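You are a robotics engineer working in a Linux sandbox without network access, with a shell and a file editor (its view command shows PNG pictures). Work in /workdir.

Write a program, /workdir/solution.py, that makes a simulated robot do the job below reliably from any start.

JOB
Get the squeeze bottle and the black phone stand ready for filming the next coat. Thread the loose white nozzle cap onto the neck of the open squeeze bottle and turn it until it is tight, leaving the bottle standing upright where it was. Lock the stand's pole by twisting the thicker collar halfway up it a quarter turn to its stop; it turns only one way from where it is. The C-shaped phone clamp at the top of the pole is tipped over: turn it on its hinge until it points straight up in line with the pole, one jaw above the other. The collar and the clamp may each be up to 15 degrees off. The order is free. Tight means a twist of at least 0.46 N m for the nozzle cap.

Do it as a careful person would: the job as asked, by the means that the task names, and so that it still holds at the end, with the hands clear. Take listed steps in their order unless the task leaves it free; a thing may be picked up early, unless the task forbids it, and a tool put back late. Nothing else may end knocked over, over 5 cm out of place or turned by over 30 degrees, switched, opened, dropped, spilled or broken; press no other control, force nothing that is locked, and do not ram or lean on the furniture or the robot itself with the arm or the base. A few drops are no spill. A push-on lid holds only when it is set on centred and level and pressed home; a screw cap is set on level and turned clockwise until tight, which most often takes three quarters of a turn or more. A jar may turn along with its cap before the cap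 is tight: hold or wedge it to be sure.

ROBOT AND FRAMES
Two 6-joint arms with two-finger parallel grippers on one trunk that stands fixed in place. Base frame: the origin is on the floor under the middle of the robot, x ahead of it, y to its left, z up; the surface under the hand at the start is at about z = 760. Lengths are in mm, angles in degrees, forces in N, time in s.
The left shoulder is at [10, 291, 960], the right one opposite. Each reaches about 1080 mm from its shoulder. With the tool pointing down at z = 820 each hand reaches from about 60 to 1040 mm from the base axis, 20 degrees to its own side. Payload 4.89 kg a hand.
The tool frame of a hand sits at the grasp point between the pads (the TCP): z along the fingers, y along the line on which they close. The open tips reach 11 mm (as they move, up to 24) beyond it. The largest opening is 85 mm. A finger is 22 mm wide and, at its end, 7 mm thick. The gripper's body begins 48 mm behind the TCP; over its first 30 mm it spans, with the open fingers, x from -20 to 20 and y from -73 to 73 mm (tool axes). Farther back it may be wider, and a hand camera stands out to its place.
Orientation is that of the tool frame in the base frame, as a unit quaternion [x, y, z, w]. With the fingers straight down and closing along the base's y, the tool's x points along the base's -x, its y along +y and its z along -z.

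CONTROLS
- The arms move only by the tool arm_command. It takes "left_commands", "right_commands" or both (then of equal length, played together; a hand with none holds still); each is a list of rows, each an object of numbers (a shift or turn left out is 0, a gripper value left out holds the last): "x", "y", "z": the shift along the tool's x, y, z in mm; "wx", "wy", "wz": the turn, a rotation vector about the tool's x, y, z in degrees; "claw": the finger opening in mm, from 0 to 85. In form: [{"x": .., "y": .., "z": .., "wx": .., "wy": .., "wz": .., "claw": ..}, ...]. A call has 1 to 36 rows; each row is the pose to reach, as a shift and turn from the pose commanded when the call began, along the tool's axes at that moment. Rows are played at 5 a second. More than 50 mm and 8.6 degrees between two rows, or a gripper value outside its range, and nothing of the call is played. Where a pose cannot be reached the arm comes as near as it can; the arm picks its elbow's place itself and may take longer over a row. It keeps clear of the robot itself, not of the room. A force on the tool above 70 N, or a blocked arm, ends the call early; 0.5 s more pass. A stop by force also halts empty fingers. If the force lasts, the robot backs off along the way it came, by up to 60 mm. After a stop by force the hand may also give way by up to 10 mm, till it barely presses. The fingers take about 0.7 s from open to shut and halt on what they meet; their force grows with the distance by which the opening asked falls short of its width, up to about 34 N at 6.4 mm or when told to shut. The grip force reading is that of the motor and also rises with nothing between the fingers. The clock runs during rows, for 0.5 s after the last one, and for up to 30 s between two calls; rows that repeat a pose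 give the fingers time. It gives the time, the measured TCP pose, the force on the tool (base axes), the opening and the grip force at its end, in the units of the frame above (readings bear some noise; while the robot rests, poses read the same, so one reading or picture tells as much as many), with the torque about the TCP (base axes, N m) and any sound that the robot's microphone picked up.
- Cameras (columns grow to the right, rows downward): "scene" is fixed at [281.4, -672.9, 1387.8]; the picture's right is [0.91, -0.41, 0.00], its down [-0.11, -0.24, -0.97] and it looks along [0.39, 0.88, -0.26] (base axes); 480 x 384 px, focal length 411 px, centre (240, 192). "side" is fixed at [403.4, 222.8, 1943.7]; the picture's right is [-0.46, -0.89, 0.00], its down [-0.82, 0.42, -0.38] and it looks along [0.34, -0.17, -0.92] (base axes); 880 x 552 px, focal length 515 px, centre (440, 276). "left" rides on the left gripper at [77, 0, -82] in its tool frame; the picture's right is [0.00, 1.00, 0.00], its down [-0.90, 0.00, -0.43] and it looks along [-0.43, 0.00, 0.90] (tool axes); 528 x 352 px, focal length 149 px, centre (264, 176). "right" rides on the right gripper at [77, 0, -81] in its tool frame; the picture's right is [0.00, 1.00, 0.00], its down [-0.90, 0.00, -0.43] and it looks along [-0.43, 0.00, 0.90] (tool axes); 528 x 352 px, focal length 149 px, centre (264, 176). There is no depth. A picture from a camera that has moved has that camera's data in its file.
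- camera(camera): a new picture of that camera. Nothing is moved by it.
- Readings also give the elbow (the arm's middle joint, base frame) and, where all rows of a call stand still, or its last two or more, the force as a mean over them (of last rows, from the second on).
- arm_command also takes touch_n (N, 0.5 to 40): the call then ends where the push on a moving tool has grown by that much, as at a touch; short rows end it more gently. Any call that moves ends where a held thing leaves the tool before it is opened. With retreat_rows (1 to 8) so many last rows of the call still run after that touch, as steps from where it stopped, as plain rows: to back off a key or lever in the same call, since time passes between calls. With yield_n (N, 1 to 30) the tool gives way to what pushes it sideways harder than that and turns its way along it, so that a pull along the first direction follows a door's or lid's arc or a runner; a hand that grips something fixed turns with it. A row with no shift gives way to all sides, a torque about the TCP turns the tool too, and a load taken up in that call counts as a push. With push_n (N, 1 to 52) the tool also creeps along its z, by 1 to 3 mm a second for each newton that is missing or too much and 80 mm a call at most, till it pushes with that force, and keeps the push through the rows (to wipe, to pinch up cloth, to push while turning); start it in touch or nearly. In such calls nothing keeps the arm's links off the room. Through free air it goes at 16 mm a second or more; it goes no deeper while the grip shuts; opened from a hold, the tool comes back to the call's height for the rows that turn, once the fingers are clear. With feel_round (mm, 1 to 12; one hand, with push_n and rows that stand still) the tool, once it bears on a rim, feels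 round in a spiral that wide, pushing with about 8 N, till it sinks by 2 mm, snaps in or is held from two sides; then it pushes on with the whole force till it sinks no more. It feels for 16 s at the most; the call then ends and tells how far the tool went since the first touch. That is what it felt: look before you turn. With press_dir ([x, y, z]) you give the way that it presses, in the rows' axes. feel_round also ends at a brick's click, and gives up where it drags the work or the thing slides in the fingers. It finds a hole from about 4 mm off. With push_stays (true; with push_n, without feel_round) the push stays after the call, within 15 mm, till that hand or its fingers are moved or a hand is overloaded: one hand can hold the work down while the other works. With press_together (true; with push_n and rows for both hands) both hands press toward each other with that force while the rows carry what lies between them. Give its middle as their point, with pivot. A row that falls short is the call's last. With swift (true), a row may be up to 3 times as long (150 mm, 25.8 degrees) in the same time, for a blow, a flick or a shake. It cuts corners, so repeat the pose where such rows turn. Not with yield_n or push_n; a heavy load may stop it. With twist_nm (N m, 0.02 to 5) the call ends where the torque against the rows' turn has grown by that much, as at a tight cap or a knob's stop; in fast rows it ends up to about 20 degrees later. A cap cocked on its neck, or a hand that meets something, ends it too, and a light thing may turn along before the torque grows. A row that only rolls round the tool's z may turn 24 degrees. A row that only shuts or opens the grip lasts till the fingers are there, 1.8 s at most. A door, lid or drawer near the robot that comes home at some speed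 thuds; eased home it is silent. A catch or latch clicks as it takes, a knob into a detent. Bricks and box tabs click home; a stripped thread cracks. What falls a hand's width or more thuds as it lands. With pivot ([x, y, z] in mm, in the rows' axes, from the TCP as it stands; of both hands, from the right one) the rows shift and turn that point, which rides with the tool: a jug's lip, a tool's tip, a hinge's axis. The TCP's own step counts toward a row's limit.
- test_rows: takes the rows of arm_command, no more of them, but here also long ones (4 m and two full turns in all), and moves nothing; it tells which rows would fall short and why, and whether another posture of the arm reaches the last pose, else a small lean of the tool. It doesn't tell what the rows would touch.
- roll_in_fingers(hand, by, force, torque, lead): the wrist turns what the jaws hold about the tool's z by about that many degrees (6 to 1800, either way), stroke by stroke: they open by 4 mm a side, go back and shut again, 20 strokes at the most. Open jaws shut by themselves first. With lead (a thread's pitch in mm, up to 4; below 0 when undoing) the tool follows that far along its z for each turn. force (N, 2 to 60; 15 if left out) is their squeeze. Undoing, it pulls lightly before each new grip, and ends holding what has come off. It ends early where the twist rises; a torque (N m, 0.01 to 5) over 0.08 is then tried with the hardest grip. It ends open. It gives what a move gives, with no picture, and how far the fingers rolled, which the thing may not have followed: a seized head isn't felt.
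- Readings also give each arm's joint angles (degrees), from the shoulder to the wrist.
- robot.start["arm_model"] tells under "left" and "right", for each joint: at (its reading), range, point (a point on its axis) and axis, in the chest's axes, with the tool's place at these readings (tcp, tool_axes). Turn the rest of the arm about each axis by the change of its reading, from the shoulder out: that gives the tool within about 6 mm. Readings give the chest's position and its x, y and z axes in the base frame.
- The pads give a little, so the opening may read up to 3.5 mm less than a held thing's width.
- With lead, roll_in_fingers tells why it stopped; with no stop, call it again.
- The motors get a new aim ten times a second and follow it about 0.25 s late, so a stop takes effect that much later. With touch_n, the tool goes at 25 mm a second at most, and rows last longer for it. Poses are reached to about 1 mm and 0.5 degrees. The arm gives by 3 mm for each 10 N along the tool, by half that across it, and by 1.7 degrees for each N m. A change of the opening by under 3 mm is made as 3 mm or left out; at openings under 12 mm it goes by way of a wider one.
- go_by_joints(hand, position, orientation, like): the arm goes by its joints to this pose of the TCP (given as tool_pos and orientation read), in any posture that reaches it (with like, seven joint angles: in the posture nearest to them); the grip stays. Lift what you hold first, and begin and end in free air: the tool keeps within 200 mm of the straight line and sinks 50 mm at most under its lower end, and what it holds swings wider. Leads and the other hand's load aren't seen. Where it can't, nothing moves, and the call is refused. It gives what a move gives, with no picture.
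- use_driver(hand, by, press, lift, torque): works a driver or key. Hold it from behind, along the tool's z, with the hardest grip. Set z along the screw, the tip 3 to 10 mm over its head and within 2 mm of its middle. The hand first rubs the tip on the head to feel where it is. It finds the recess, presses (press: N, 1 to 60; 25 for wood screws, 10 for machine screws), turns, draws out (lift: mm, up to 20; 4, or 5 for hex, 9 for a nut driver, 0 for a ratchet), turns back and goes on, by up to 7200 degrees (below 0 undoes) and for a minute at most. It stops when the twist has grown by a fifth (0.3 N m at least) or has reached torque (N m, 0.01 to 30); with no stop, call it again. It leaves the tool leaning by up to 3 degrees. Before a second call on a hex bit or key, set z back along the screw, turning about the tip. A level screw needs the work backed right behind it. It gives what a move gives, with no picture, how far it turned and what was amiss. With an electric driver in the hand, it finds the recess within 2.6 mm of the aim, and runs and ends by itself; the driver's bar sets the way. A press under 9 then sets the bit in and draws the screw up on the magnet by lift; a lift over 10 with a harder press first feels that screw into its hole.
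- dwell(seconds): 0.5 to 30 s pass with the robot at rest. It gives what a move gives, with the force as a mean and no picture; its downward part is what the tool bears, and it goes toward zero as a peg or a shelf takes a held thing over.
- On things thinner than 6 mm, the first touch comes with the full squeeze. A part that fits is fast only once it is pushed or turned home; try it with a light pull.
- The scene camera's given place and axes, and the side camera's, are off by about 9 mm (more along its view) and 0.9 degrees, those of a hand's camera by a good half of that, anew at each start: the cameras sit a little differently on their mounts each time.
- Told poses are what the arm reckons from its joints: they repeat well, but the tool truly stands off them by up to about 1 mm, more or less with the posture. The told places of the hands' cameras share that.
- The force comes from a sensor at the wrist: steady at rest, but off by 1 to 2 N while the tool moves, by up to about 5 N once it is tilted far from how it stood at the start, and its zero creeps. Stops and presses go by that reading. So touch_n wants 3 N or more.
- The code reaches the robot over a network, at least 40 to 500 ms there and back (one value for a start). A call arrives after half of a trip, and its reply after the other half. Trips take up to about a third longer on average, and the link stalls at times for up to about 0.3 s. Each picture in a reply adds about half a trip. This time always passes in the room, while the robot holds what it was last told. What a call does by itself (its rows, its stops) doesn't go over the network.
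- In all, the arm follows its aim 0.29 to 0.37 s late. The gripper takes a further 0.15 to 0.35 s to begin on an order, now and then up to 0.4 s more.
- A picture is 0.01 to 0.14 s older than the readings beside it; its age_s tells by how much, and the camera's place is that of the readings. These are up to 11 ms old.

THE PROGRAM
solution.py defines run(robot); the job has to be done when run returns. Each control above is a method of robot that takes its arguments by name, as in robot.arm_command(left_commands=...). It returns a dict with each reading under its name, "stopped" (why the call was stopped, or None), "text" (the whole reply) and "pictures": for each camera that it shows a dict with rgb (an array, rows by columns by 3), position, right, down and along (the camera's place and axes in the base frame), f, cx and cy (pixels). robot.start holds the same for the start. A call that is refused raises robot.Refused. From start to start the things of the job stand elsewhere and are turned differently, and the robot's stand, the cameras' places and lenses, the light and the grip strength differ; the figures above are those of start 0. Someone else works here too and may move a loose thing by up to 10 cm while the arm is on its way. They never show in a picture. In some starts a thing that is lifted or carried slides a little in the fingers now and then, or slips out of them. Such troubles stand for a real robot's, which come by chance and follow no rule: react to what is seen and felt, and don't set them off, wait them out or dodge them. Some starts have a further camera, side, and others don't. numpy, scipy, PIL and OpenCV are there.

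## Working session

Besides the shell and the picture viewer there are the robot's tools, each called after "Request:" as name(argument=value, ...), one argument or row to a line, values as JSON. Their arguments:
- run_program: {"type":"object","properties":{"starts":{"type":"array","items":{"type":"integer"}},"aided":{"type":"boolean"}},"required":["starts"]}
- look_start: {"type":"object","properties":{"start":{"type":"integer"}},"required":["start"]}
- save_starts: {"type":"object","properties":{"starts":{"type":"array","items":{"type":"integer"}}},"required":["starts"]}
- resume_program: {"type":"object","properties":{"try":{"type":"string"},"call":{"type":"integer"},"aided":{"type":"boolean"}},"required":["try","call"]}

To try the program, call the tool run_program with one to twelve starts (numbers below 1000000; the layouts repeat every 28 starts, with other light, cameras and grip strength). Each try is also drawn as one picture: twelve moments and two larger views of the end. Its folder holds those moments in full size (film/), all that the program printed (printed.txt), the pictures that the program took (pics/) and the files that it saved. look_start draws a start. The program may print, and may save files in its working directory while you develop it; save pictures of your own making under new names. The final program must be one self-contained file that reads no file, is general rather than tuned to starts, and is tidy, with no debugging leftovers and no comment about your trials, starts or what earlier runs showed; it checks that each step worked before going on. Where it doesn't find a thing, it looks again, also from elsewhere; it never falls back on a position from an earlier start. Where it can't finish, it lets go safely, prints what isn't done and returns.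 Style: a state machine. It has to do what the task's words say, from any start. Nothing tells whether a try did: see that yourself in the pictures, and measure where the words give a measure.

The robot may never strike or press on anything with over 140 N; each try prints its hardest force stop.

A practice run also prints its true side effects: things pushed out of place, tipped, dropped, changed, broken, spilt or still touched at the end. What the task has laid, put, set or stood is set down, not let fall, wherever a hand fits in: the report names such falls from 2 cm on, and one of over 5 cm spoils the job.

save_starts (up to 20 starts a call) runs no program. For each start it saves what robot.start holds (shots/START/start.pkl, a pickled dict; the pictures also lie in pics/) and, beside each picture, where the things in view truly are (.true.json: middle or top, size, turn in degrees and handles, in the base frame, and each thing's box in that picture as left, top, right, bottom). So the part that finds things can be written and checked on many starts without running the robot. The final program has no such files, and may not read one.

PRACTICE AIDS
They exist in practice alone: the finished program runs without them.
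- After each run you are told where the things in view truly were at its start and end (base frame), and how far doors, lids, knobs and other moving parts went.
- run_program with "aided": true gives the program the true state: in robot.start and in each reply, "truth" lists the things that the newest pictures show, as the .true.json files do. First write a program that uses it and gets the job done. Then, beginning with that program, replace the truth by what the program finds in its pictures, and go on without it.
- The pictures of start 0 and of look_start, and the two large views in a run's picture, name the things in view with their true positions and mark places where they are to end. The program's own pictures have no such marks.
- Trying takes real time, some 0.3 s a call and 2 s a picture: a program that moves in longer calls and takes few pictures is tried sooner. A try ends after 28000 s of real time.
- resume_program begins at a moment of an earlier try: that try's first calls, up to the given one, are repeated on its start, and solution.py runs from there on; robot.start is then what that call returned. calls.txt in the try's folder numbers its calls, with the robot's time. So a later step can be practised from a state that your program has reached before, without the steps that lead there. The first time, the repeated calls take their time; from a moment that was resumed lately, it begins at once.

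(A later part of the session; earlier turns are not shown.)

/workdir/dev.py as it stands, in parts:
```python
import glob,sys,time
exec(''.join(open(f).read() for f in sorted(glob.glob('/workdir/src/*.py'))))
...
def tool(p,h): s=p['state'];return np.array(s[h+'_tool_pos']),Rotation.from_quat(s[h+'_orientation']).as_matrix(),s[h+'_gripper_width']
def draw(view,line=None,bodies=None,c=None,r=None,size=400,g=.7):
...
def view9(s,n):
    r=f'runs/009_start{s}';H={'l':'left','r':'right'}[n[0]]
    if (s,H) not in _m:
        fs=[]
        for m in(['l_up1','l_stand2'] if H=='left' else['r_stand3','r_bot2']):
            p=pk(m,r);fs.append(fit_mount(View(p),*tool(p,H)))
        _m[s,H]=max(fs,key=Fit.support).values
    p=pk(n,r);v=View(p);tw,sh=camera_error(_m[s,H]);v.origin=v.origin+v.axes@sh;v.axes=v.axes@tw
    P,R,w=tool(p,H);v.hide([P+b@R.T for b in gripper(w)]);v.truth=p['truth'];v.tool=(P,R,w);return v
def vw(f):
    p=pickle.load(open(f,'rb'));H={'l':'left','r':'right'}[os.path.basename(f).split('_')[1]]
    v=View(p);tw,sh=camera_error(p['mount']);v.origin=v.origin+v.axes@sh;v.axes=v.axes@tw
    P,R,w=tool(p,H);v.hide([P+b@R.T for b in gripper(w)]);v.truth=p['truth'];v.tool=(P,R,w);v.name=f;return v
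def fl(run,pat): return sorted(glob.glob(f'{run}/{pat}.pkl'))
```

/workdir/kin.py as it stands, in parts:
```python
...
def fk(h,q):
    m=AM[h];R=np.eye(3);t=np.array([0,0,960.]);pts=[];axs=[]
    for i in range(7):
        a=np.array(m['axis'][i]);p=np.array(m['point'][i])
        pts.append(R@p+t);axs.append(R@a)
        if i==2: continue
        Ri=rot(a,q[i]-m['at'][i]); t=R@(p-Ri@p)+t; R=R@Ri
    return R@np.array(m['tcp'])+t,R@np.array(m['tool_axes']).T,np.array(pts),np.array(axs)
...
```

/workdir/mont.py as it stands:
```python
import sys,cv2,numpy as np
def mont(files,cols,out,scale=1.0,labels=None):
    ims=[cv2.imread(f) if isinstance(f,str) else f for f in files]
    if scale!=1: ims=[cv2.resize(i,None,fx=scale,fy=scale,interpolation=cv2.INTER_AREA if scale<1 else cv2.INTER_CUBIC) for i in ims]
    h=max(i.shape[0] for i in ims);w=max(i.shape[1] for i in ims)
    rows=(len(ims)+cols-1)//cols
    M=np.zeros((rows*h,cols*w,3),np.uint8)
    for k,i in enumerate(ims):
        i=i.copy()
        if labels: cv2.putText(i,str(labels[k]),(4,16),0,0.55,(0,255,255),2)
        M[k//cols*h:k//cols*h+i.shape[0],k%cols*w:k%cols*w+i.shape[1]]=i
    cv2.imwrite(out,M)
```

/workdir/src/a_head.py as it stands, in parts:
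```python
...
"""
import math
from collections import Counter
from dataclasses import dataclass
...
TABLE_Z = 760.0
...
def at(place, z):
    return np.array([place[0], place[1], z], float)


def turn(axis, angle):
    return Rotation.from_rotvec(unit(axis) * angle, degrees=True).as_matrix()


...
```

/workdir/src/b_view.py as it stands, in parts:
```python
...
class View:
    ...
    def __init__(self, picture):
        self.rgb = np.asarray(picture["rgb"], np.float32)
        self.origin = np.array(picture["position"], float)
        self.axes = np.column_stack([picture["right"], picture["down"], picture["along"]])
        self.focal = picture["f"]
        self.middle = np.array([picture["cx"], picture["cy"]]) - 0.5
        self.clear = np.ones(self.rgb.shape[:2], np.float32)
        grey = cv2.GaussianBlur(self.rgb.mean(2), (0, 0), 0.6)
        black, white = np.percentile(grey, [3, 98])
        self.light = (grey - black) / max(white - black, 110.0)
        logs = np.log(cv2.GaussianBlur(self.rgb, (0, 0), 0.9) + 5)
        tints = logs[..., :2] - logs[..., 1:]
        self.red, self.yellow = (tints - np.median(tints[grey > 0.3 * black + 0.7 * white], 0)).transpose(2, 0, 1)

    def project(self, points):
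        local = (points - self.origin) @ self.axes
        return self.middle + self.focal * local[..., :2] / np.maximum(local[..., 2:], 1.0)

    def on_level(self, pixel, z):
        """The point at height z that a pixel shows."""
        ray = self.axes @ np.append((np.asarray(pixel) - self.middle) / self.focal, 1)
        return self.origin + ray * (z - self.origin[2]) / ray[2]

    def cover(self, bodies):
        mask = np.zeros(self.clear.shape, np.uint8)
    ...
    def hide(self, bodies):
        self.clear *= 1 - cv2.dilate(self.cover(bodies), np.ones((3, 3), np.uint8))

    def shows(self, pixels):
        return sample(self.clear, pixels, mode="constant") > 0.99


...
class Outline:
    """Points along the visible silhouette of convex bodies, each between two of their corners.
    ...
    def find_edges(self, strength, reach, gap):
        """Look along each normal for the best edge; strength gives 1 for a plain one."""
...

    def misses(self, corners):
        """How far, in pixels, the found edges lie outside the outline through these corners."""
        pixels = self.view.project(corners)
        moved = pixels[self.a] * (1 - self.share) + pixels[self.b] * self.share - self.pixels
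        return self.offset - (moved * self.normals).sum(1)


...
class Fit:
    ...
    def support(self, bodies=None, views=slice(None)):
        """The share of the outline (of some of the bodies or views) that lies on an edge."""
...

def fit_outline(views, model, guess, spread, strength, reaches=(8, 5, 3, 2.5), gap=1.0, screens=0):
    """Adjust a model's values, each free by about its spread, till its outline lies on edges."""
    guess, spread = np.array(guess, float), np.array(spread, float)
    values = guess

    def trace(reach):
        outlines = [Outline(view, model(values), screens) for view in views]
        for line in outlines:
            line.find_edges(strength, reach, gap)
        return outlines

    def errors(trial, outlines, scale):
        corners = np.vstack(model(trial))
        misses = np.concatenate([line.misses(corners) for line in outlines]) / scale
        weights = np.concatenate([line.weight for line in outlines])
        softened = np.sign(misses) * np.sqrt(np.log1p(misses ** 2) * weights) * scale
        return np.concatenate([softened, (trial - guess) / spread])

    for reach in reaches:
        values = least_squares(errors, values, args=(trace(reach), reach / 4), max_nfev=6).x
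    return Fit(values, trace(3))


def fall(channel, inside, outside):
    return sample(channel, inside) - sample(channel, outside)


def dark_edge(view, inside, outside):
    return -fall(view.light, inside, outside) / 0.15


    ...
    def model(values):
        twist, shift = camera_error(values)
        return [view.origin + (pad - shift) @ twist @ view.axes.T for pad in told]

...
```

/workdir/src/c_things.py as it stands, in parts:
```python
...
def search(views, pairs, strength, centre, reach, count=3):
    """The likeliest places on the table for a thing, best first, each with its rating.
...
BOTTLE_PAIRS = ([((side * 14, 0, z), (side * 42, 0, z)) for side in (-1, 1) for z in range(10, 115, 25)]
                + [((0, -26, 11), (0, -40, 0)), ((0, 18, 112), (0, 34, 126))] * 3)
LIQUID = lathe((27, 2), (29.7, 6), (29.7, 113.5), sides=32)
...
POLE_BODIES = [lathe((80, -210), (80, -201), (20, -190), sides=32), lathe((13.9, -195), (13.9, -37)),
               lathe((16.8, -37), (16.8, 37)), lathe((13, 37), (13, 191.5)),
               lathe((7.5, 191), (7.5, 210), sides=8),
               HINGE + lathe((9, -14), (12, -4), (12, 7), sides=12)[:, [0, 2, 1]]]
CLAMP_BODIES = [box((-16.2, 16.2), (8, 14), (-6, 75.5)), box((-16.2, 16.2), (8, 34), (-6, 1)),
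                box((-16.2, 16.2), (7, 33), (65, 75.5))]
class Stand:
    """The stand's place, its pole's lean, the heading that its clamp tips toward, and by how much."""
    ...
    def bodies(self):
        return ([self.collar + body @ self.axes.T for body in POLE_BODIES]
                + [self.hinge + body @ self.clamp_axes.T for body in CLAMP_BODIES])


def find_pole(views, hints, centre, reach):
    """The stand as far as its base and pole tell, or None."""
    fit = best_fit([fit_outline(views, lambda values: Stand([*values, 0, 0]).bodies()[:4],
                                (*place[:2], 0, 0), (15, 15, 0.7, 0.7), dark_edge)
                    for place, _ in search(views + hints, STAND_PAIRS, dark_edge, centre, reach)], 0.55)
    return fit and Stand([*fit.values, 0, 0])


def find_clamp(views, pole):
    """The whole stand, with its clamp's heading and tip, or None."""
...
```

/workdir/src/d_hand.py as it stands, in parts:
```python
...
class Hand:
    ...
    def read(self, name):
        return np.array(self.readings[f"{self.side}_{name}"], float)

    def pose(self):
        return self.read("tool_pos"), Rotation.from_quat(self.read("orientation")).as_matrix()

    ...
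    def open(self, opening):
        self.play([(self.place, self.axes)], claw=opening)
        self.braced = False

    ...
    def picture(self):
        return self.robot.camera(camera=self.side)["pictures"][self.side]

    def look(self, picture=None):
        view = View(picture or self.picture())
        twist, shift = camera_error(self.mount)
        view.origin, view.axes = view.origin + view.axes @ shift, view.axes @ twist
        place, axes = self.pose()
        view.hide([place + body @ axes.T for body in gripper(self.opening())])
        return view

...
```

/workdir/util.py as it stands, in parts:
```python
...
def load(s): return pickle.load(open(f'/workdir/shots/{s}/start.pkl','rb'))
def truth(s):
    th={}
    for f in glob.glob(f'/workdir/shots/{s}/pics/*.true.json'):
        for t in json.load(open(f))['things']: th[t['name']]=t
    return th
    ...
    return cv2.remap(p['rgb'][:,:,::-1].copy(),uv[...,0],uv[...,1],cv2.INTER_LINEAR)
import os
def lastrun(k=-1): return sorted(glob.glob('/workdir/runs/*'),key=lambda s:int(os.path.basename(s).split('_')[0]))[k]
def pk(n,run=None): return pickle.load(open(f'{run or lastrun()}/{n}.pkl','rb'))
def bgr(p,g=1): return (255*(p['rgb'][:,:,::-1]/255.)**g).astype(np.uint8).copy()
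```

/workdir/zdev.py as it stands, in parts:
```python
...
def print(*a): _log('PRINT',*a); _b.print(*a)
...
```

View /workdir/runs/013_start13/film.png

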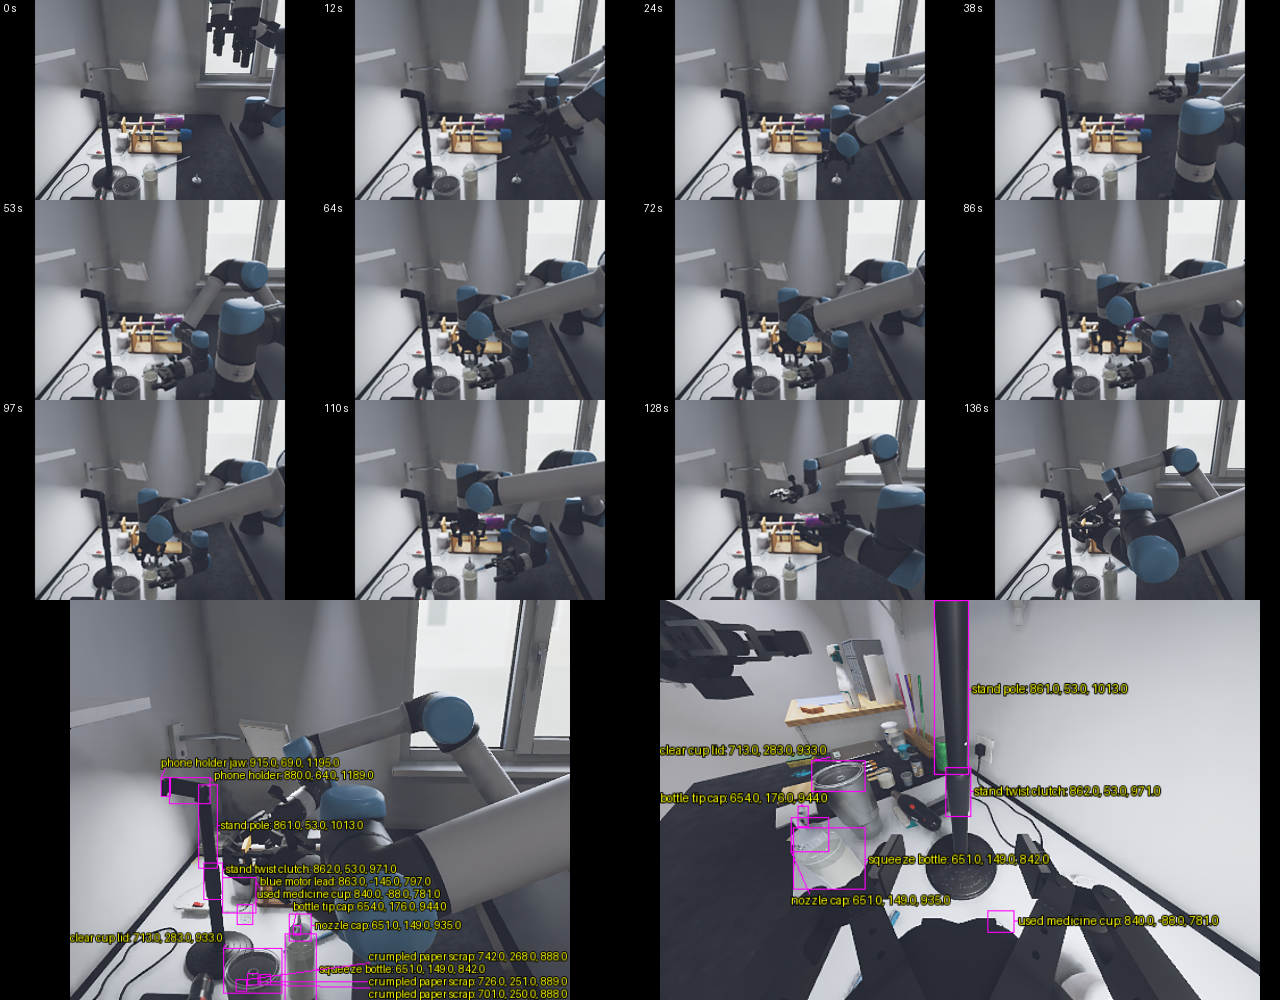

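```bash
cd /workdir && cat kin.py; python - <<'E'
from util import *
for s in range(0,40):
    t=truth(s)
    for k in t:
        if 'lamp' in k: print(s,{a:b for a,b in t[k].items() if a not in('box',)}) if s<3 else None
print(sorted({k for s in range(40) for k in truth(s)}))
for s in range(28):
    t=truth(s); print(s,t.get('stand twist clutch',{}).get('pivot'),t.get('work lamp head',{}).get('centre'),end='; ')
E
grep -A28 "STATE hold_collar" runs/013_start15/log.txt | grep -E "^ +[0-9]+ r|STATE" | cut -c1-170
```

```text
from util import *
from lib0 import *
from scipy.optimize import least_squares
AM=load(0)['arm_model']
def fk(h,q):
    m=AM[h];R=np.eye(3);t=np.array([0,0,960.]);pts=[];axs=[]
    for i in range(7):
        a=np.array(m['axis'][i]);p=np.array(m['point'][i])
        pts.append(R@p+t);axs.append(R@a)
        if i==2: continue
        Ri=rot(a,q[i]-m['at'][i]); t=R@(p-Ri@p)+t; R=R@Ri
    return R@np.array(m['tcp'])+t,R@np.array(m['tool_axes']).T,np.array(pts),np.array(axs)
def ik(h,p,R,q0):
    idx=[0,1,3,4,5,6];rg=np.array(AM[h]['range'])[idx]
    def full(x): q=np.zeros(7);q[idx]=x;return q
    def f(x):
        P,Q,_,_=fk(h,full(x)); return np.r_[P-p,200*Rot.from_matrix(Q@R.T).as_rotvec()]
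    r=least_squares(f,np.clip(np.array(q0,float)[idx],rg[:,0]+.1,rg[:,1]-.1),bounds=(rg[:,0],rg[:,1]),max_nfev=60)
    return full(r.x),np.linalg.norm(r.fun)
def tri(obs):
    A=np.zeros((3,3));b=np.zeros(3)
    for p,u,v in obs:
        d=ray(p,u,v);M=np.eye(3)-np.outer(d,d);A+=M;b+=M@np.array(p['position'])
    return np.linalg.solve(A,b)
np.set_printoptions(precision=1,suppress=True,linewidth=200)
['phone holder', 'squeeze bottle', 'stand twist clutch']
0 [862.0, 53.0, 971.0] None; 1 [862.0, 53.0, 971.0] None; 2 [862.0, 53.0, 971.0] None; 3 [912.0, 53.0, 971.0] None; 4 [862.0, 53.0, 971.0] None; 5 [862.0, 53.0, 971.0] None; 6 [862.0, 53.0, 971.0] None; 7 [862.0, -47.0, 971.0] None; 8 [862.0, 53.0, 971.0] None; 9 [862.0, 53.0, 971.0] None; 10 [862.0, 53.0, 971.0] None; 11 [862.0, 53.0, 971.0] None; 12 [862.0, 53.0, 971.0] None; 13 [862.0, 53.0, 971.0] None; 14 [862.0, 53.0, 971.0] None; 15 [862.0, 53.0, 971.0] None; 16 [862.0, 3.0, 971.0] None; 17 [862.0, 53.0, 971.0] None; 18 [912.0, 3.0, 971.0] None; 19 [862.0, 53.0, 971.0] None; 20 [862.0, 53.0, 971.0] None; 21 [912.0, 3.0, 971.0] None; 22 [862.0, 53.0, 971.0] None; 23 [862.0, 3.0, 971.0] None; 24 [862.0, 103.0, 971.0] None; 25 [862.0, 53.0, 971.0] None; 26 [862.0, 53.0, 971.0] None; 27 [862.0, 3.0, 971.0] None; STATE hold_collar
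   69 r 137.7 [779.4,-67.7,1021.3] F [-4.5,-4.1,-3.1] T [0.47,-0.36,-0.15] w 85.1 0.1 q [3,38,0,70,-6,-40,-19] | o [-2.1,6.7,-2.1] -0.39 85.1 
   70 r 138.8 [779.9,-67.2,1022.3] F [-5.2,-4.1,-3.5] T [0.51,-0.42,-0.24] w 85.1 0.1 q [3,38,0,70,-6,-40,-19] | o [-2,6.7,-2.1] -0.4 85.1 
   72 r 140.7 [820.8,-7.9,1002.5] F [-5,-4.5,-3.2] T [0.5,-0.42,-0.16] w 85.1 0.0 q [8,46,0,58,-7,-45,-15] | o [-1.5,6.7,-1.9] -0.45 85.1 
   74 r 145.4 [863.1,50.3,982.6] F [-5.3,-4,-3.3] T [0.49,-0.43,-0.25] w 85.1 0.2 q [12,57,0,40,-12,-49,-13] | o [-1.9,6.4,-1.8] -0.39 85.1 
   75 r 148.0 [861.8,51.5,983.4] F [-9.5,-2.3,-2.5] T [0.42,-0.44,-0.19] w 34.4 37.8 q [12,57,0,40,-13,-49,-14] | o [-1.6,6.7,-1.6] -0.45 85.1 
STATE hold_clamp
STATE raise_clamp
STATE lock_collar
   80 r 169.5 [861.3,51.7,983.1] F [-7.7,-1.7,-2.2] T [0.19,-0.43,0.34] w 34.4 37.8 q [23,51,0,52,-2,-93,1] | o [1.4,8.6,-5] 0.2 38.9 
   81 r 171.5 [861.2,51.7,983] F [-4,-2.7,-2.4] T [0.19,-0.42,0.24] w 59.9 0.0 q [23,51,0,52,-2,-93,1] | o [-0.5,9.3,-4.6] 0.25 38.9 
   82 r 173.7 [862.7,51.5,983.4] F [-4.8,-4.1,-3.8] T [0.55,-0.45,-0.2] w 59.9 0.1 q [12,58,0,39,-14,-49,-14] | o [-0.8,9.6,-4.6] 0.32 38.9 
   83 r 175.7 [861.9,52,983.4] F [-8,-3,-3.5] T [0.5,-0.48,-0.25] w 34.8 37.5 q [12,58,0,39,-14,-48,-14] | o [1.2,9.5,-4.2] 0.22 38.9 
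STATE lock_collar
   84 r 180.0 [862,51.5,983.6] F [-7.3,-0.5,-2] T [-0.06,-0.31,0.17] w 34.8 37.7 q [23,51,0,51,-2,-92,1] | o [1.2,8.3,-2.8] 0.22 38.9 
   85 r 181.4 [863.5,51.7,982.8] F [-3.8,-3,-2] T [0.2,-0.34,0.27] w 59.9 0.1 q [23,51,0,51,-3,-92,1] | o [0.3,9.5,-2.5] 0.25 38.9 
   86 r 183.6 [863,51.2,982.3] F [-4.5,-3.7,-3.6] T [0.52,-0.41,-0.18] w 59.9 0.2 q [12,57,0,40,-12,-49,-13] | o [0,9.5,-2.3] 0.31 38.9 
   87 r 185.8 [861.9,51.9,982.6] F [-7.3,-3.5,-3] T [0.49,-0.39,-0.14] w 34.8 37.6 q [12,57,0,41,-12,-49,-14] | o [1,9.5,-2.9] 0.32 38.9 
STATE lock_collar
   88 r 188.9 [862.6,51,982.7] F [-3.6,-2.9,-2.9] T [0.58,-0.76,0.07] w 34.4 37.7 q [18,50,0,53,-1,-74,-4] | o [0.4,8.7,-2.9] 0.19 38.9 ['stopped in row 13 (right hand): 
STATE release_stand
```

```bash
cd /workdir && python - <<'E'
from kin import *
import glob,pickle
al={}
for f in glob.glob('runs/01[23]_start*/*.pkl'):
    if f.endswith('start.pkl'): continue
    t=pickle.load(open(f,'rb'))['truth']
    if 'stand twist clutch' in t and t['stand twist clutch']['pivot'][:2] in([862,53],):
        for k,v in t.items(): al.setdefault(k,v)
for k,v in al.items(): print(k,{a:b for a,b in v.items() if a in('centre','size','yaw','pivot','axis','top')})
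for q in([3,39,0,68,-6,-40,-18],[3,38,0,70,-6,-40,-19],[8,46,0,58,-7,-45,-15],[12,57,0,40,-12,-49,-13],[23,51,0,52,-2,-93,1]):
    P,R,pts,axs=fk('right',q);print(P,pts[3:].tolist().__repr__()[:0],np.round(pts[3:]).astype(int).tolist())
print(np.round(axs,2))
E
```

```text
squeeze bottle {'centre': [593.0, 96.0, 842.0], 'size': [61.0, 61.0, 162.0], 'yaw': 119.0}
stand twist clutch {'centre': [862.0, 53.0, 971.0], 'axis': [-0.01, 0.0, 1.0], 'pivot': [862.0, 53.0, 971.0]}
phone holder {'centre': [880.0, 64.0, 1189.0], 'axis': [0.0, 1.0, 0.0], 'pivot': [859.0, 53.0, 1186.0]}
crumpled paper scrap {'centre': [691.0, 302.0, 878.0], 'size': [19.0, 20.0, 19.0], 'yaw': -167.0}
clear cup lid {'centre': [713.0, 283.0, 933.0], 'size': [105.0, 96.0, 18.0], 'yaw': -90.0}
bottle tip cap {'centre': [457.0, 76.0, 793.0], 'axis': [-0.97, 0.24, 0.0], 'pivot': [452.0, 58.0, 781.0]}
left turner arm {'centre': [552.0, -221.0, 858.0], 'axis': [-1.0, -0.03, 0.0], 'pivot': [794.0, -213.0, 858.0]}
tumbler {'centre': [570.0, -369.0, 858.0], 'size': [73.0, 74.0, 120.0], 'yaw': -83.0}
right turner arm {'centre': [649.0, -359.0, 858.0], 'axis': [-0.99, -0.12, 0.0], 'pivot': [889.0, -330.0, 858.0]}
nozzle cap {'centre': [450.0, 50.0, 784.0], 'size': [42.0, 42.0, 47.0], 'yaw': -90.0}
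pen stick {'centre': [550.0, -82.0, 767.0], 'size': [7.0, 7.0, 190.0], 'yaw': 127.0}
top-coated pen barrel {'centre': [654.0, -5.0, 767.0], 'size': [11.0, 11.0, 140.0], 'yaw': 127.0}
paper wad {'centre': [713.0, 279.0, 804.0], 'size': [67.0, 64.0, 70.0], 'yaw': -90.0}
steel drying cup {'centre': [713.0, 279.0, 848.0], 'size': [96.0, 94.0, 172.0], 'yaw': -90.0}
tile coaster {'centre': [545.0, 485.0, 764.0], 'size': [100.0, 100.0, 8.0], 'yaw': -86.0}
wooden coaster {'centre': [545.0, 605.0, 764.0], 'size': [100.0, 100.0, 8.0], 'yaw': -95.0}
medicine cup {'centre': [655.0, 440.0, 780.0], 'size': [39.0, 37.0, 39.0], 'yaw': -60.0}
left cup turner {'centre': [673.0, -215.0, 825.0], 'size': [120.0, 312.0, 127.0], 'yaw': -88.0}
stand pole {'centre': [861.0, 53.0, 1013.0], 'axis': [-0.01, 0.0, 1.0]}
phone holder jaw {'centre': [915.0, 69.0, 1195.0], 'axis': [0.98, 0.0, 0.17]}
used medicine cup {'centre': [840.0, -88.0, 781.0], 'size': [39.0, 37.0, 39.0], 'yaw': -90.0}
blue motor lead {'centre': [863.0, -145.0, 797.0]}
phone stand {'centre': [864.0, 53.0, 848.0], 'size': [162.0, 162.0, 172.0], 'yaw': -90.0}
heat gun button {'centre': [832.0, 238.0, 814.0], 'axis': [0.41, 0.08, -0.91]}
silicone scraper {'centre': [809.0, 267.0, 767.0], 'size': [108.0, 39.0, 10.0], 'yaw': -90.0}
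heat gun {'centre': [895.0, 269.0, 789.0], 'size': [216.0, 169.0, 56.0], 'yaw': -78.0}
work lamp head {'centre': [828.0, -445.0, 1186.0], 'axis': [-0.99, 0.1, -0.1], 'pivot': [903.0, -453.0, 1194.0]}
stemless wine tumbler {'centre': [872.0, -226.0, 802.0], 'size': [84.0, 84.0, 81.0], 'yaw': -90.0}
left turner switch {'centre': [985.0, -118.0, 784.0], 'axis': [0.0, 1.0, 0.0], 'pivot': [985.0, -118.0, 783.0]}
white switch box {'centre': [985.0, -118.0, 772.0], 'size': [36.0, 74.0, 21.0], 'yaw': -90.0}
right cup turner {'centre': [769.0, -343.0, 825.0], 'size': [120.0, 312.0, 127.0], 'yaw': -83.0}
black motor lead {'centre': [860.0, -424.0, 782.0]}
right turner switch {'centre': [820.0, -520.0, 783.0], 'axis': [0.0, 1.0, 0.0], 'pivot': [820.0, -520.0, 781.0]}
black switch box {'centre': [820.0, -520.0, 770.0], 'size': [36.0, 74.0, 21.0], 'yaw': -90.0}
[ 788.8  -62.  1022.8]  [[327, -399, 1290], [701, -379, 1176], [694, -253, 1176], [711, -175, 1058]]
[ 778.3  -62.6 1019.1]  [[321, -399, 1295], [693, -380, 1174], [687, -253, 1174], [701, -176, 1056]]
[ 819.7   -5.2 1005.7]  [[362, -371, 1255], [738, -318, 1160], [721, -192, 1160], [741, -118, 1042]]
[865.5  50.4 989.6]  [[407, -339, 1191], [788, -258, 1144], [761, -134, 1144], [786, -62, 1025]]
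[859.4  51.  980.1]  [[361, -285, 1227], [713, -135, 1139], [663, -18, 1139], [730, 4, 1017]]
[[ 0.   0.   1. ]
 [-0.4  0.9  0. ]
 [ 0.   0.   0. ]
 [-0.4  0.9  0. ]
 [ 0.4 -0.9  0. ]
 [ 0.2  0.1  1. ]
 [ 0.9  0.3 -0.3]]
```

```bash
cd /workdir && ls runs/013_start13/film; python - <<'E'
from dev import *
ims=[cv2.imread(f)[60:300,60:360] for f in [sorted(glob.glob('runs/013_start13/film/*'))[k] for k in (10,11)]]
print([i.shape for i in ims])
cv2.imwrite('v/a.png',cv2.resize(np.hstack(ims),None,fx=2.2,fy=2.2,interpolation=cv2.INTER_CUBIC))
E
```

```text
00_0s.png
01_12s.png
02_24s.png
03_38s.png
04_53s.png
05_64s.png
06_72s.png
07_86s.png
08_97s.png
09_110s.png
10_128s.png
11_136s.png
[(240, 300, 3), (240, 300, 3)]
```

View /workdir/v/a.png

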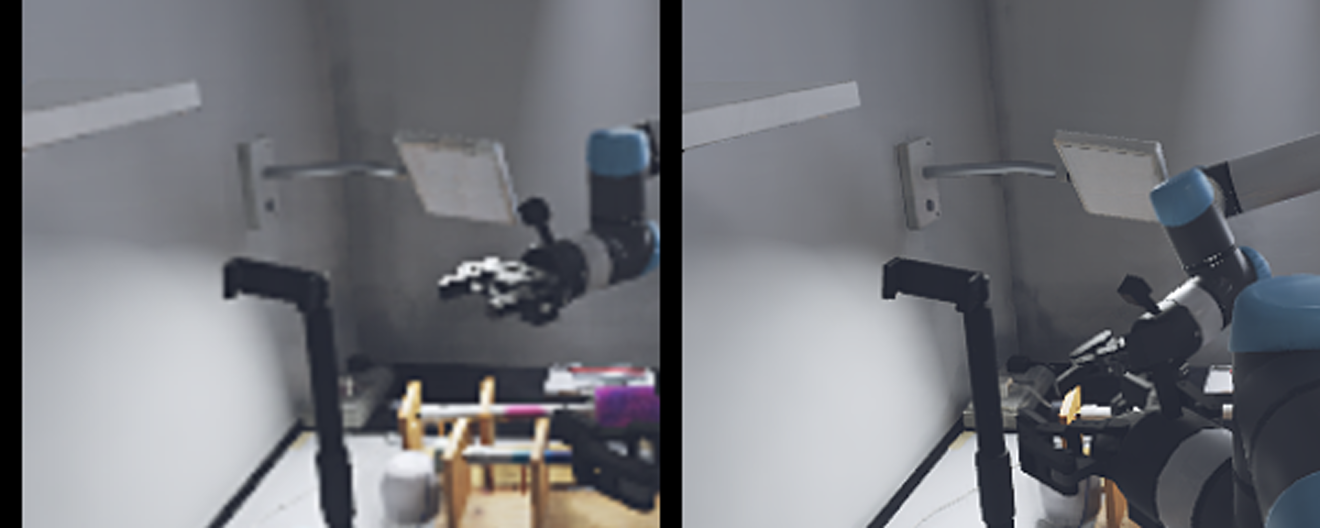

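```bash
cd /workdir && cat > t7.py <<'E'
from dev import *
ims=[];lab=[]
clamp = len(POLE_BODIES) + np.arange(len(CLAMP_BODIES))
for run,k in (('013_start11',0),('013_start24',0),('012_start23',1),('013_start13',0)):
    r=fl('runs/'+run,'*_r_view_stand')[k];l=fl('runs/'+run,'*_l_view_stand')[k]
    vs=[vw(r),vw(l)];T=vs[0].truth
    c=T['stand twist clutch']['pivot']
    f=fit_outline(vs, lambda values: Stand(values).bodies(), (c[0],c[1],-.7,0,0,T['phone holder']['now']), (5, 5, 0.5, 0.5, 20, 20), dark_edge)
    print(run,c,f.values,f.support(),f.support(clamp),f.support(clamp,slice(0,1)),f.support(clamp,slice(1,2)))
    for v,o in zip(vs,f.outlines):
        ims.append(draw(v,o,c=v.project(Stand(f.values).hinge+[15,0,0]),r=50,size=320));lab.append(run)
mont(ims,4,'v/a.png',1,lab)
E
python t7.py
```

```text
013_start11 [862.0, 53.0, 971.0] [863.32  51.4   -0.56  -0.41   0.75  80.62] 0.8379864117885446 0.6326530612244898 0.3684210526315789 1.0
013_start24 [862.0, 103.0, 971.0] [861.49  99.2   -0.15  -0.24   0.8   80.83] 0.7864888163198778 0.6124789038450167 0.32517878083356366 1.0
012_start23 [862.0, 2.0, 971.0] [862.4    0.02  -0.76   0.47  -4.93   0.47] 0.7367845833231751 0.5976512108229486 0.5419541204764025 0.655805525743607
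013_start13 [862.0, 53.0, 971.0] [866.41  52.88  -1.29   0.05   0.68  78.65] 0.9749472740758057 0.96875 0.9814814814814815 0.9523809523809523
```

View /workdir/v/a.png

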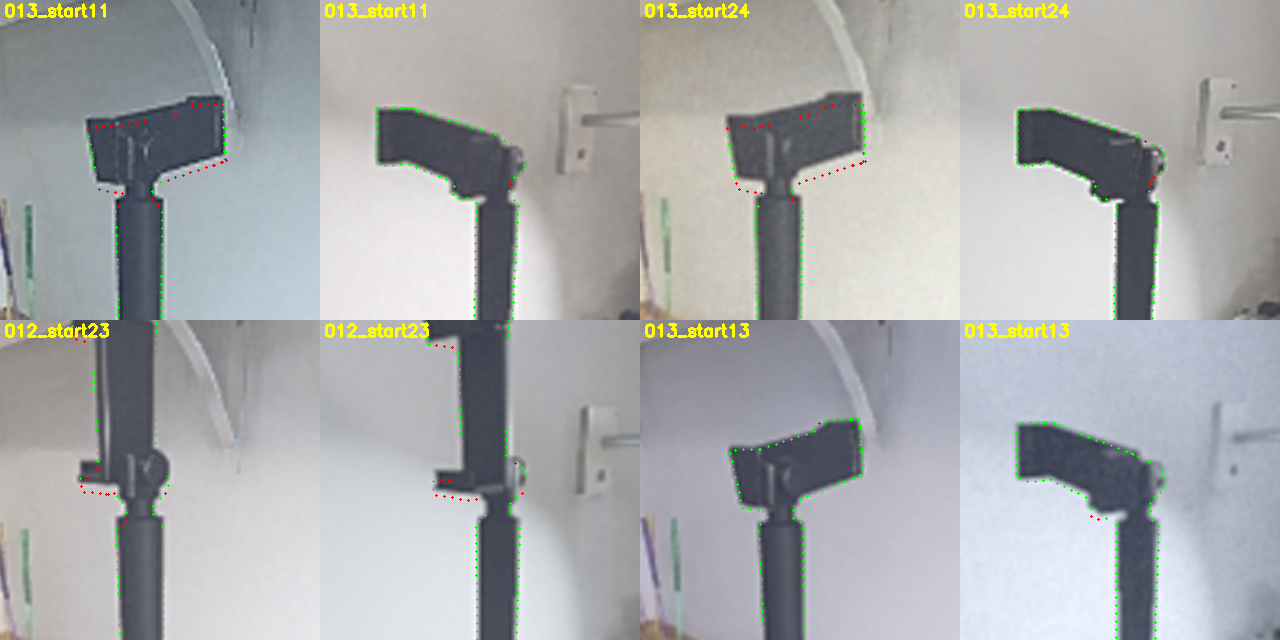

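```bash
cd /workdir && for s in 20 27; do echo == $s; grep -E "FIND find_(bottle|seam)|STATE.*_bottle|FIND fit" runs/013_start$s/log.txt | cut -c1-100 | head -22; done; cat > t7.py <<'E'
from dev import *
ims=[];lab=[]
for run in ('013_start20','013_start27'):
  for f in fl('runs/'+run,'*_r_hold_bottle')[:4]:
    v=vw(f);c=v.truth['squeeze bottle']['centre']
    fit=fit_outline([v], lambda values: [at(values, TABLE_Z) + LIQUID], c[:2],(15, 15), cream_edge, gap=2)
    ims.append(draw(v,fit.outlines[0],size=320));lab.append('%s %.2f'%(run[9:],fit.support()))
    print(f,c,fit.values,fit.support(),v.tool[0],[(p[:2],round(r,2)) for p,r in search([v],BOTTLE_PAIRS,cream_step,c,140)])
mont(ims,4,'v/a.png',1,lab)
E
python t7.py
```

```text
== 20
FIND fit_mount [-4.7 -1.3  0.1  0.  -0.   0. ] 0.88 [] 0.4s
FIND fit_mount [-1.3 -3.5  1.5  0.  -0.  -0.2] 0.95 [] 0.4s
STATE find_bottle
FIND find_bottle None  [0.52,0.52,0.54,0.23,0.33,0.36,0.26,0.27,0.27] 0.5s
FIND find_bottle None  [0.33,0.35,0.32,0.22,0.23,0.26,0.46,0.45,0.47] 0.2s
FIND find_bottle [663.6 123.6 760. ]  [0.65,0.65,0.65] 0.5s
STATE hold_bottle
FIND find_bottle None  [0.12,0.2,0.25,0.5,0.45,0.4,0.31,0.25,0.17] 0.1s
STATE find_bottle
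FIND find_bottle [662.5 123.  760. ]  [0.65,0.65,0.66] 0.5s
STATE hold_bottle
FIND find_bottle None  [0.59,0.59,0.59,0.34,0.35,0.34,0.29,0.24,0.29] 0.1s
STATE find_bottle
FIND find_bottle None  [0.29,0.26,0.28,0.4,0.46,0.43,0.42,0.49,0.52] 0.5s
FIND find_bottle [ 796.4 -161.1  760. ]  [0.44,0.35,0.52,0.61,0.66,0.57] 0.1s
STATE hold_bottle
FIND find_bottle [ 902.1 -297.1  760. ]  [0.53,0.6,0.68] 0.0s
STATE hold_bottle
FIND find_bottle None  [0.29,0.36,0.39,0.38,0.42,0.43,0.48,0.14,0.22] 0.1s
STATE find_bottle
FIND find_bottle None  [0.51,0.51,0.49,0.33,0.31,0.38,0.44,0.45,0.46] 0.5s
FIND find_bottle None  [0.36,0.28,0.28,0.22,0.23,0.28,0.13,0.59,0.6] 0.2s
== 27
FIND fit_mount [ 0.1 -0.1 17.8 -0.   0.   0.1] 0.91 [] 0.4s
FIND fit_mount [ 7.1  0.4 -6.8  0.   0.   0.1] 0.93 [] 0.4s
STATE find_bottle
FIND find_bottle [610.9 274.3 760. ]  [0.81,0.82,0.85] 0.4s
STATE hold_bottle
FIND find_bottle [612.3 276.2 760. ]  [0.93,0.93,0.93] 0.0s
FIND find_bottle [612.4 276.2 760. ]  [0.93,0.93,0.91] 0.0s
FIND find_bottle None  [0.51,0.55,0.55,0.46,0.47,0.4,0.51,0.49,0.47] 0.1s
STATE find_bottle
FIND find_bottle [612.3 275.7 760. ]  [0.94,0.94,0.94] 0.5s
STATE hold_bottle
FIND find_bottle [612.7 276.8 760. ]  [0.93,0.93,0.91] 0.0s
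FIND find_bottle [612.3 276.8 760. ]  [0.96,0.93,0.91] 0.0s
FIND find_bottle None  [0.51,0.51,0.52,0.32,0.41,0.38,0.42,0.42,0.51] 0.1s
STATE find_bottle
FIND find_bottle [611.6 278.1 760. ]  [0.9,0.9,0.88] 0.4s
STATE hold_bottle
FIND find_bottle [612.1 276.1 760. ]  [0.93,0.93,0.93] 0.0s
FIND find_bottle [612.1 276.1 760. ]  [0.93,0.93,0.93] 0.0s
FIND find_bottle [612.1 275.9 760. ]  [0.78,0.59,0.55] 0.0s
FIND find_bottle [612. 276. 760.]  [0.76,0.76,0.75] 0.0s
FIND find_bottle [611.9 275.7 760. ]  [0.88,0.89,0.88] 0.0s
runs/013_start20/10_r_hold_bottle.pkl [663.0, 128.0, 842.0] [667.1  126.63] 0.5154744783233917 [533.6  48.5 979.9] [(array([638.,  48.]), np.float64(0.65)), (array([698., -12.]), np.float64(0.58)), (array([563.,  18.]), np.float64(0.5))]
runs/013_start20/12_r_hold_bottle.pkl [663.0, 128.0, 842.0] [665.27 126.87] 0.5945278710712005 [532.5  49.1 979.6] [(array([663., 138.]), np.float64(0.83)), (array([738., 183.]), np.float64(0.56)), (array([718.,  -7.]), np.float64(0.52))]
runs/013_start20/14_r_hold_bottle.pkl [663.0, 128.0, 842.0] [666.5  130.68] 0.7779170918804795 [ 666.7 -236.1  980.1] [(array([658.,  68.]), np.float64(0.59)), (array([658., 128.]), np.float64(0.58)), (array([708., -12.]), np.float64(0.54))]
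runs/013_start20/15_r_hold_bottle.pkl [663.0, 128.0, 842.0] [666.04 135.48] 0.5827159177866877 [ 772.3 -372.4  979.4] [(array([558.,   8.]), np.float64(0.45)), (array([553., 248.]), np.float64(0.45)), (array([553., 253.]), np.float64(0.45))]
runs/013_start27/09_r_hold_bottle.pkl [611.0, 275.0, 842.0] [612.44 276.22] 0.9299136530653412 [480.7 198.8 980. ] [(array([611., 280.]), np.float64(0.98)), (array([651., 315.]), np.float64(0.92)), (array([706., 345.]), np.float64(0.84))]
runs/013_start27/10_r_hold_bottle.pkl [611.0, 275.0, 842.0] [611.35 275.83] 0.744062287747971 [482.5 201.4 850.3] [(array([646., 310.]), np.float64(0.91)), (array([751., 260.]), np.float64(0.86)), (array([751., 405.]), np.float64(0.7))]
runs/013_start27/12_r_hold_bottle.pkl [611.0, 275.0, 842.0] [612.73 276.76] 0.9304861805449159 [481.3 201.2 979.8] [(array([611., 280.]), np.float64(0.99)), (array([646., 315.]), np.float64(0.88)), (array([696., 345.]), np.float64(0.81))]
runs/013_start27/13_r_hold_bottle.pkl [611.0, 275.0, 842.0] [612.09 276.35] 0.7629382239344822 [483.1 202.3 850.5] [(array([646., 310.]), np.float64(0.92)), (array([746., 260.]), np.float64(0.79)), (array([736., 400.]), np.float64(0.66))]
```

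View /workdir/v/a.png

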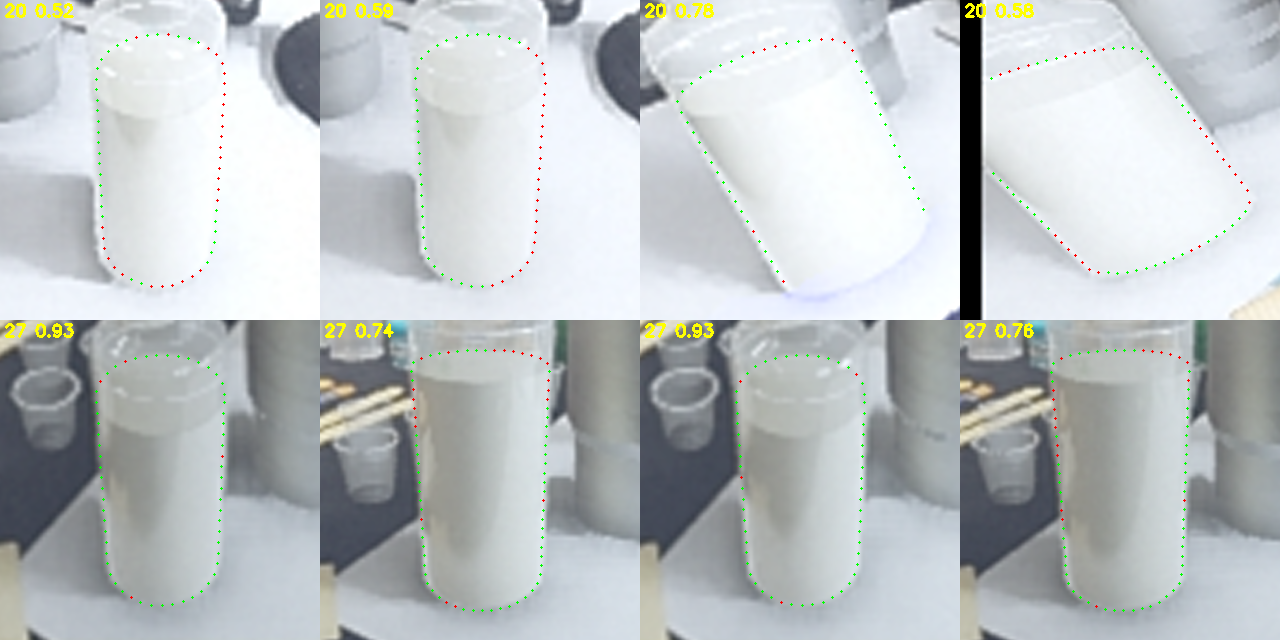

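```bash
cd /workdir && nproc && python - <<'E'
p='src/b_view.py';s=open(p).read()
s=s.replace('''        self.focal = picture["f"]
''','''        self.anchor = self.origin  # The point that the camera is known to see in the right place.
        self.focal = picture["f"]
''')
s=s.replace('''    def on_level(self, pixel, z):
        """The point at height z that a pixel shows."""
        ray = self.axes @ np.append((np.asarray(pixel) - self.middle) / self.focal, 1)
        return self.origin + ray * (z - self.origin[2]) / ray[2]

''','''    def pitched(self, angle):
        """The same picture, taken as seen by a camera that is tipped a little about its anchor."""
        view, twist = copy.copy(self), turn(self.axes[:, 0], angle)
        view.origin, view.axes = self.anchor + twist @ (self.origin - self.anchor), twist @ self.axes
        return view

''')
s=s.replace('''    def misses(self, corners):
        """How far, in pixels, the found edges lie outside the outline through these corners."""
        pixels = self.view.project(corners)
''','''    def misses(self, pixels):
        """How far the found edges lie outside the outline when its corners are at these pixels."""
''')
a=s.index('def fit_outline');b=s.index('def fall')
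s=s[:a]+'''def fit_outline(views, model, guess, spread, strength, reaches=(8, 5, 3, 2.5), gap=1.0, screens=0):
    """Adjust a model's values, each free by about its spread, till its outline lies on edges.

    Each camera's pitch is adjusted along with them.
    """
    count = len(guess)
    guess, spread = np.append(guess, [0.0] * len(views)), np.append(spread, [0.3] * len(views))

    def trace(values, reach):
        outlines = [Outline(view.pitched(pitch), model(values[:count]), screens)
                    for view, pitch in zip(views, values[count:])]
        for line in outlines:
            line.find_edges(strength, reach, gap)
        return outlines

    def errors(values, outlines, scale):
        corners = np.vstack(model(values[:count]))
        misses = np.concatenate([line.misses(view.pitched(pitch).project(corners))
                                 for line, view, pitch in zip(outlines, views, values[count:])]) / scale
        weights = np.concatenate([line.weight for line in outlines])
        softened = np.sign(misses) * np.sqrt(np.log1p(misses ** 2) * weights) * scale
        return np.concatenate([softened, (values - guess) / spread])

    best = guess
    for each in reaches:
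        best = least_squares(errors, best, args=(trace(best, each), each / 4), max_nfev=6).x
    return Fit(best[:count], trace(best, 3))


'''+s[b:]
open(p,'w').write(s)
p='src/a_head.py';s=open(p).read()
s=s.replace("import math\n","import copy\nimport math\n")
open(p,'w').write(s)
p='src/d_hand.py';s=open(p).read()
s=s.replace('''        place, axes = self.pose()
        view.hide([place + body''','''        view.anchor, axes = self.pose()
        view.hide([view.anchor + body''')
open(p,'w').write(s)
p='dev.py';s=open(p).read()
s=s.replace("v.tool=(P,R,w);","v.tool=(P,R,w);v.anchor=P;")
s=s.replace("import glob,sys,time","import os\nos.environ['OMP_NUM_THREADS']=os.environ['OPENBLAS_NUM_THREADS']='1'\nimport glob,sys,time\nfrom multiprocessing import Pool")
s+='''
def runs(*ns): return [r for n in ns for r in sorted(glob.glob(f'runs/{n:03d}_*'),key=lambda s:int(s.split('start')[1]))]
def pmap(f,xs):
    cv2.setNumThreads(1)
    with Pool(os.cpu_count()) as p: return p.map(f,xs,1)
'''
open(p,'w').write(s)
E
cat > t7.py <<'E'
from dev import *
clamp = len(POLE_BODIES) + np.arange(len(CLAMP_BODIES))
def one(run):
    out=run[5:]
    R,L=fl(run,'*_r_view_stand'),fl(run,'*_l_view_stand')
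    if not R: return out
    for k in (0,-1):
        vs=[vw(R[k]),vw(L[k])];T=vs[0].truth;c=np.array(T['stand twist clutch']['pivot'])
        p=find_pole(vs,[],c+[10,5,0],140);s=p and find_clamp(vs,p)
        if s is None: out+=' NONE';continue
        f=fit_outline(vs, lambda values: Stand(values).bodies(), s.values, (3, 3, 0.5, 0.5, 20, 20), dark_edge)
        out+=' | %s %s yaw %.0f tip %.0f sup %.2f'%(np.round(s.collar-c)[:2],np.round(s.hinge-T['phone holder']['pivot']),s.yaw,s.tip-T['phone holder']['now'],f.support(clamp))
    return out
print('\n'.join(pmap(one,runs(12,13))))
E
time python t7.py
```

```text
2
012_start4 | [1. 0.] [ 1. -0. -0.] yaw 1 tip 0 sup 1.00 | [2. 1.] [1. 1. 1.] yaw -5 tip -1 sup 0.97
012_start5 | [-3.  1.] [-1.  0. -0.] yaw 3 tip 1 sup 0.93 | [-3.  1.] [-1.  1. -2.] yaw -4 tip -0 sup 0.97
012_start6 | [-1.  2.] [ 0.  1. -0.] yaw 2 tip 1 sup 1.00 | [-1.  3.] [1. 1. 1.] yaw -4 tip -0 sup 0.84
012_start8 | [ 0. -0.] [ 1. -1. -0.] yaw 2 tip 0 sup 0.99 | [1. 0.] [ 1. -0. -0.] yaw -5 tip -0 sup 0.98
012_start9 | [-0.  1.] [-1.  2. -0.] yaw 1 tip -1 sup 0.95 | [0. 1.] [-0.  2.  1.] yaw -5 tip -1 sup 0.87
012_start10 | [-0. -0.] [-0.  1. -0.] yaw 2 tip 0 sup 0.99 | [-0.  1.] [ 0.  2. -1.] yaw -4 tip -1 sup 0.95
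012_start16 | [1. 2.] [ 1.  0. -0.] yaw 1 tip 0 sup 0.99 | [2. 3.] [1. 1. 1.] yaw -7 tip -0 sup 0.87
012_start23 | [-0. -3.] [-0. -2. -0.] yaw 1 tip 0 sup 0.95 | [ 1. -2.] [ 0. -0. -1.] yaw -4 tip 0 sup 0.97
012_start26 | [ 2. -3.] [ 1. -2. -0.] yaw 2 tip -0 sup 1.00 | [ 2. -2.] [ 1. -2. -1.] yaw -4 tip -0 sup 0.95
012_start27 NONE NONE
013_start1 | [-1. -0.] [ 0. -0. -0.] yaw 2 tip -0 sup 0.99 | [0. 0.] [ 0.  1. -0.] yaw -4 tip -0 sup 0.97
013_start11 | [ 1. -2.] [ 2. -3. -0.] yaw 1 tip -0 sup 1.00 | [ 1. -1.] [ 3. -3. -0.] yaw 1 tip -0 sup 1.00
013_start13 | [ 4. -0.] [ 3.  0. -0.] yaw 1 tip -1 sup 0.97 | [ 4. -0.] [ 3.  0. -0.] yaw 1 tip -1 sup 0.97
013_start15 | [ 1. -2.] [ 1. -2. -0.] yaw 2 tip 0 sup 1.00 | [ 2. -1.] [ 1. -1. -1.] yaw -5 tip -0 sup 0.96
013_start17 | [-2.  1.] [-1. -0. -0.] yaw 2 tip 1 sup 1.00 | [-1.  1.] [-1. -0. -2.] yaw -4 tip -0 sup 0.96
013_start19 | [1. 2.] [ 1.  1. -0.] yaw 2 tip -0 sup 0.99 | [2. 2.] [ 1.  2. -0.] yaw -4 tip -0 sup 0.97
013_start20 | [ 0. -1.] [ 1. -1. -0.] yaw 1 tip 0 sup 1.00 | [ 1. -1.] [ 1. -0.  1.] yaw -7 tip -1 sup 0.95
013_start21 | [1. 1.] [ 2.  1. -0.] yaw 1 tip 1 sup 1.00 | [2. 2.] [2. 1. 1.] yaw -6 tip -0 sup 0.83
013_start22 | [2. 3.] [ 2.  2. -0.] yaw 1 tip 0 sup 1.00 | [3. 3.] [2. 2. 1.] yaw -4 tip -0 sup 0.98
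013_start24 | [-0. -4.] [ 2. -5. -0.] yaw 1 tip -0 sup 0.99 | [-0. -4.] [ 2. -4. -0.] yaw 2 tip -0 sup 0.99
013_start25 | [ 1. -0.] [ 1. -1. -0.] yaw 2 tip -0 sup 1.00 | [ 2. -1.] [ 1. -1.  1.] yaw -6 tip -1 sup 0.98
013_start27 | [-1. -0.] [-0.  0. -0.] yaw 1 tip 1 sup 1.00 | [-0.  0.] [ 0.  1. -0.] yaw -6 tip -0 sup 0.96
real	0m35.092s
user	1m8.209s
sys	0m0.289s
```

```bash
cd /workdir && cat > t8.py <<'E'
from dev import *
ims=[];lab=[]
for run in runs(12,13):
    F=fl(run,'*_r_hold_bottle')
    if not F: continue
    v=vw(F[0]);c=v.truth['squeeze bottle']['centre']
    p=v.project(np.array(c)+[0,0,15]).astype(int)
    ims.append(cv2.resize(v.rgb[p[1]-48:p[1]+48,p[0]-32:p[0]+32,::-1].astype(np.uint8),None,fx=2.4,fy=2.4,interpolation=cv2.INTER_CUBIC));lab.append(run[14:])
mont(ims,10,'v/a.png',1,lab)
E
python t8.py
```

```text
(no output)
```

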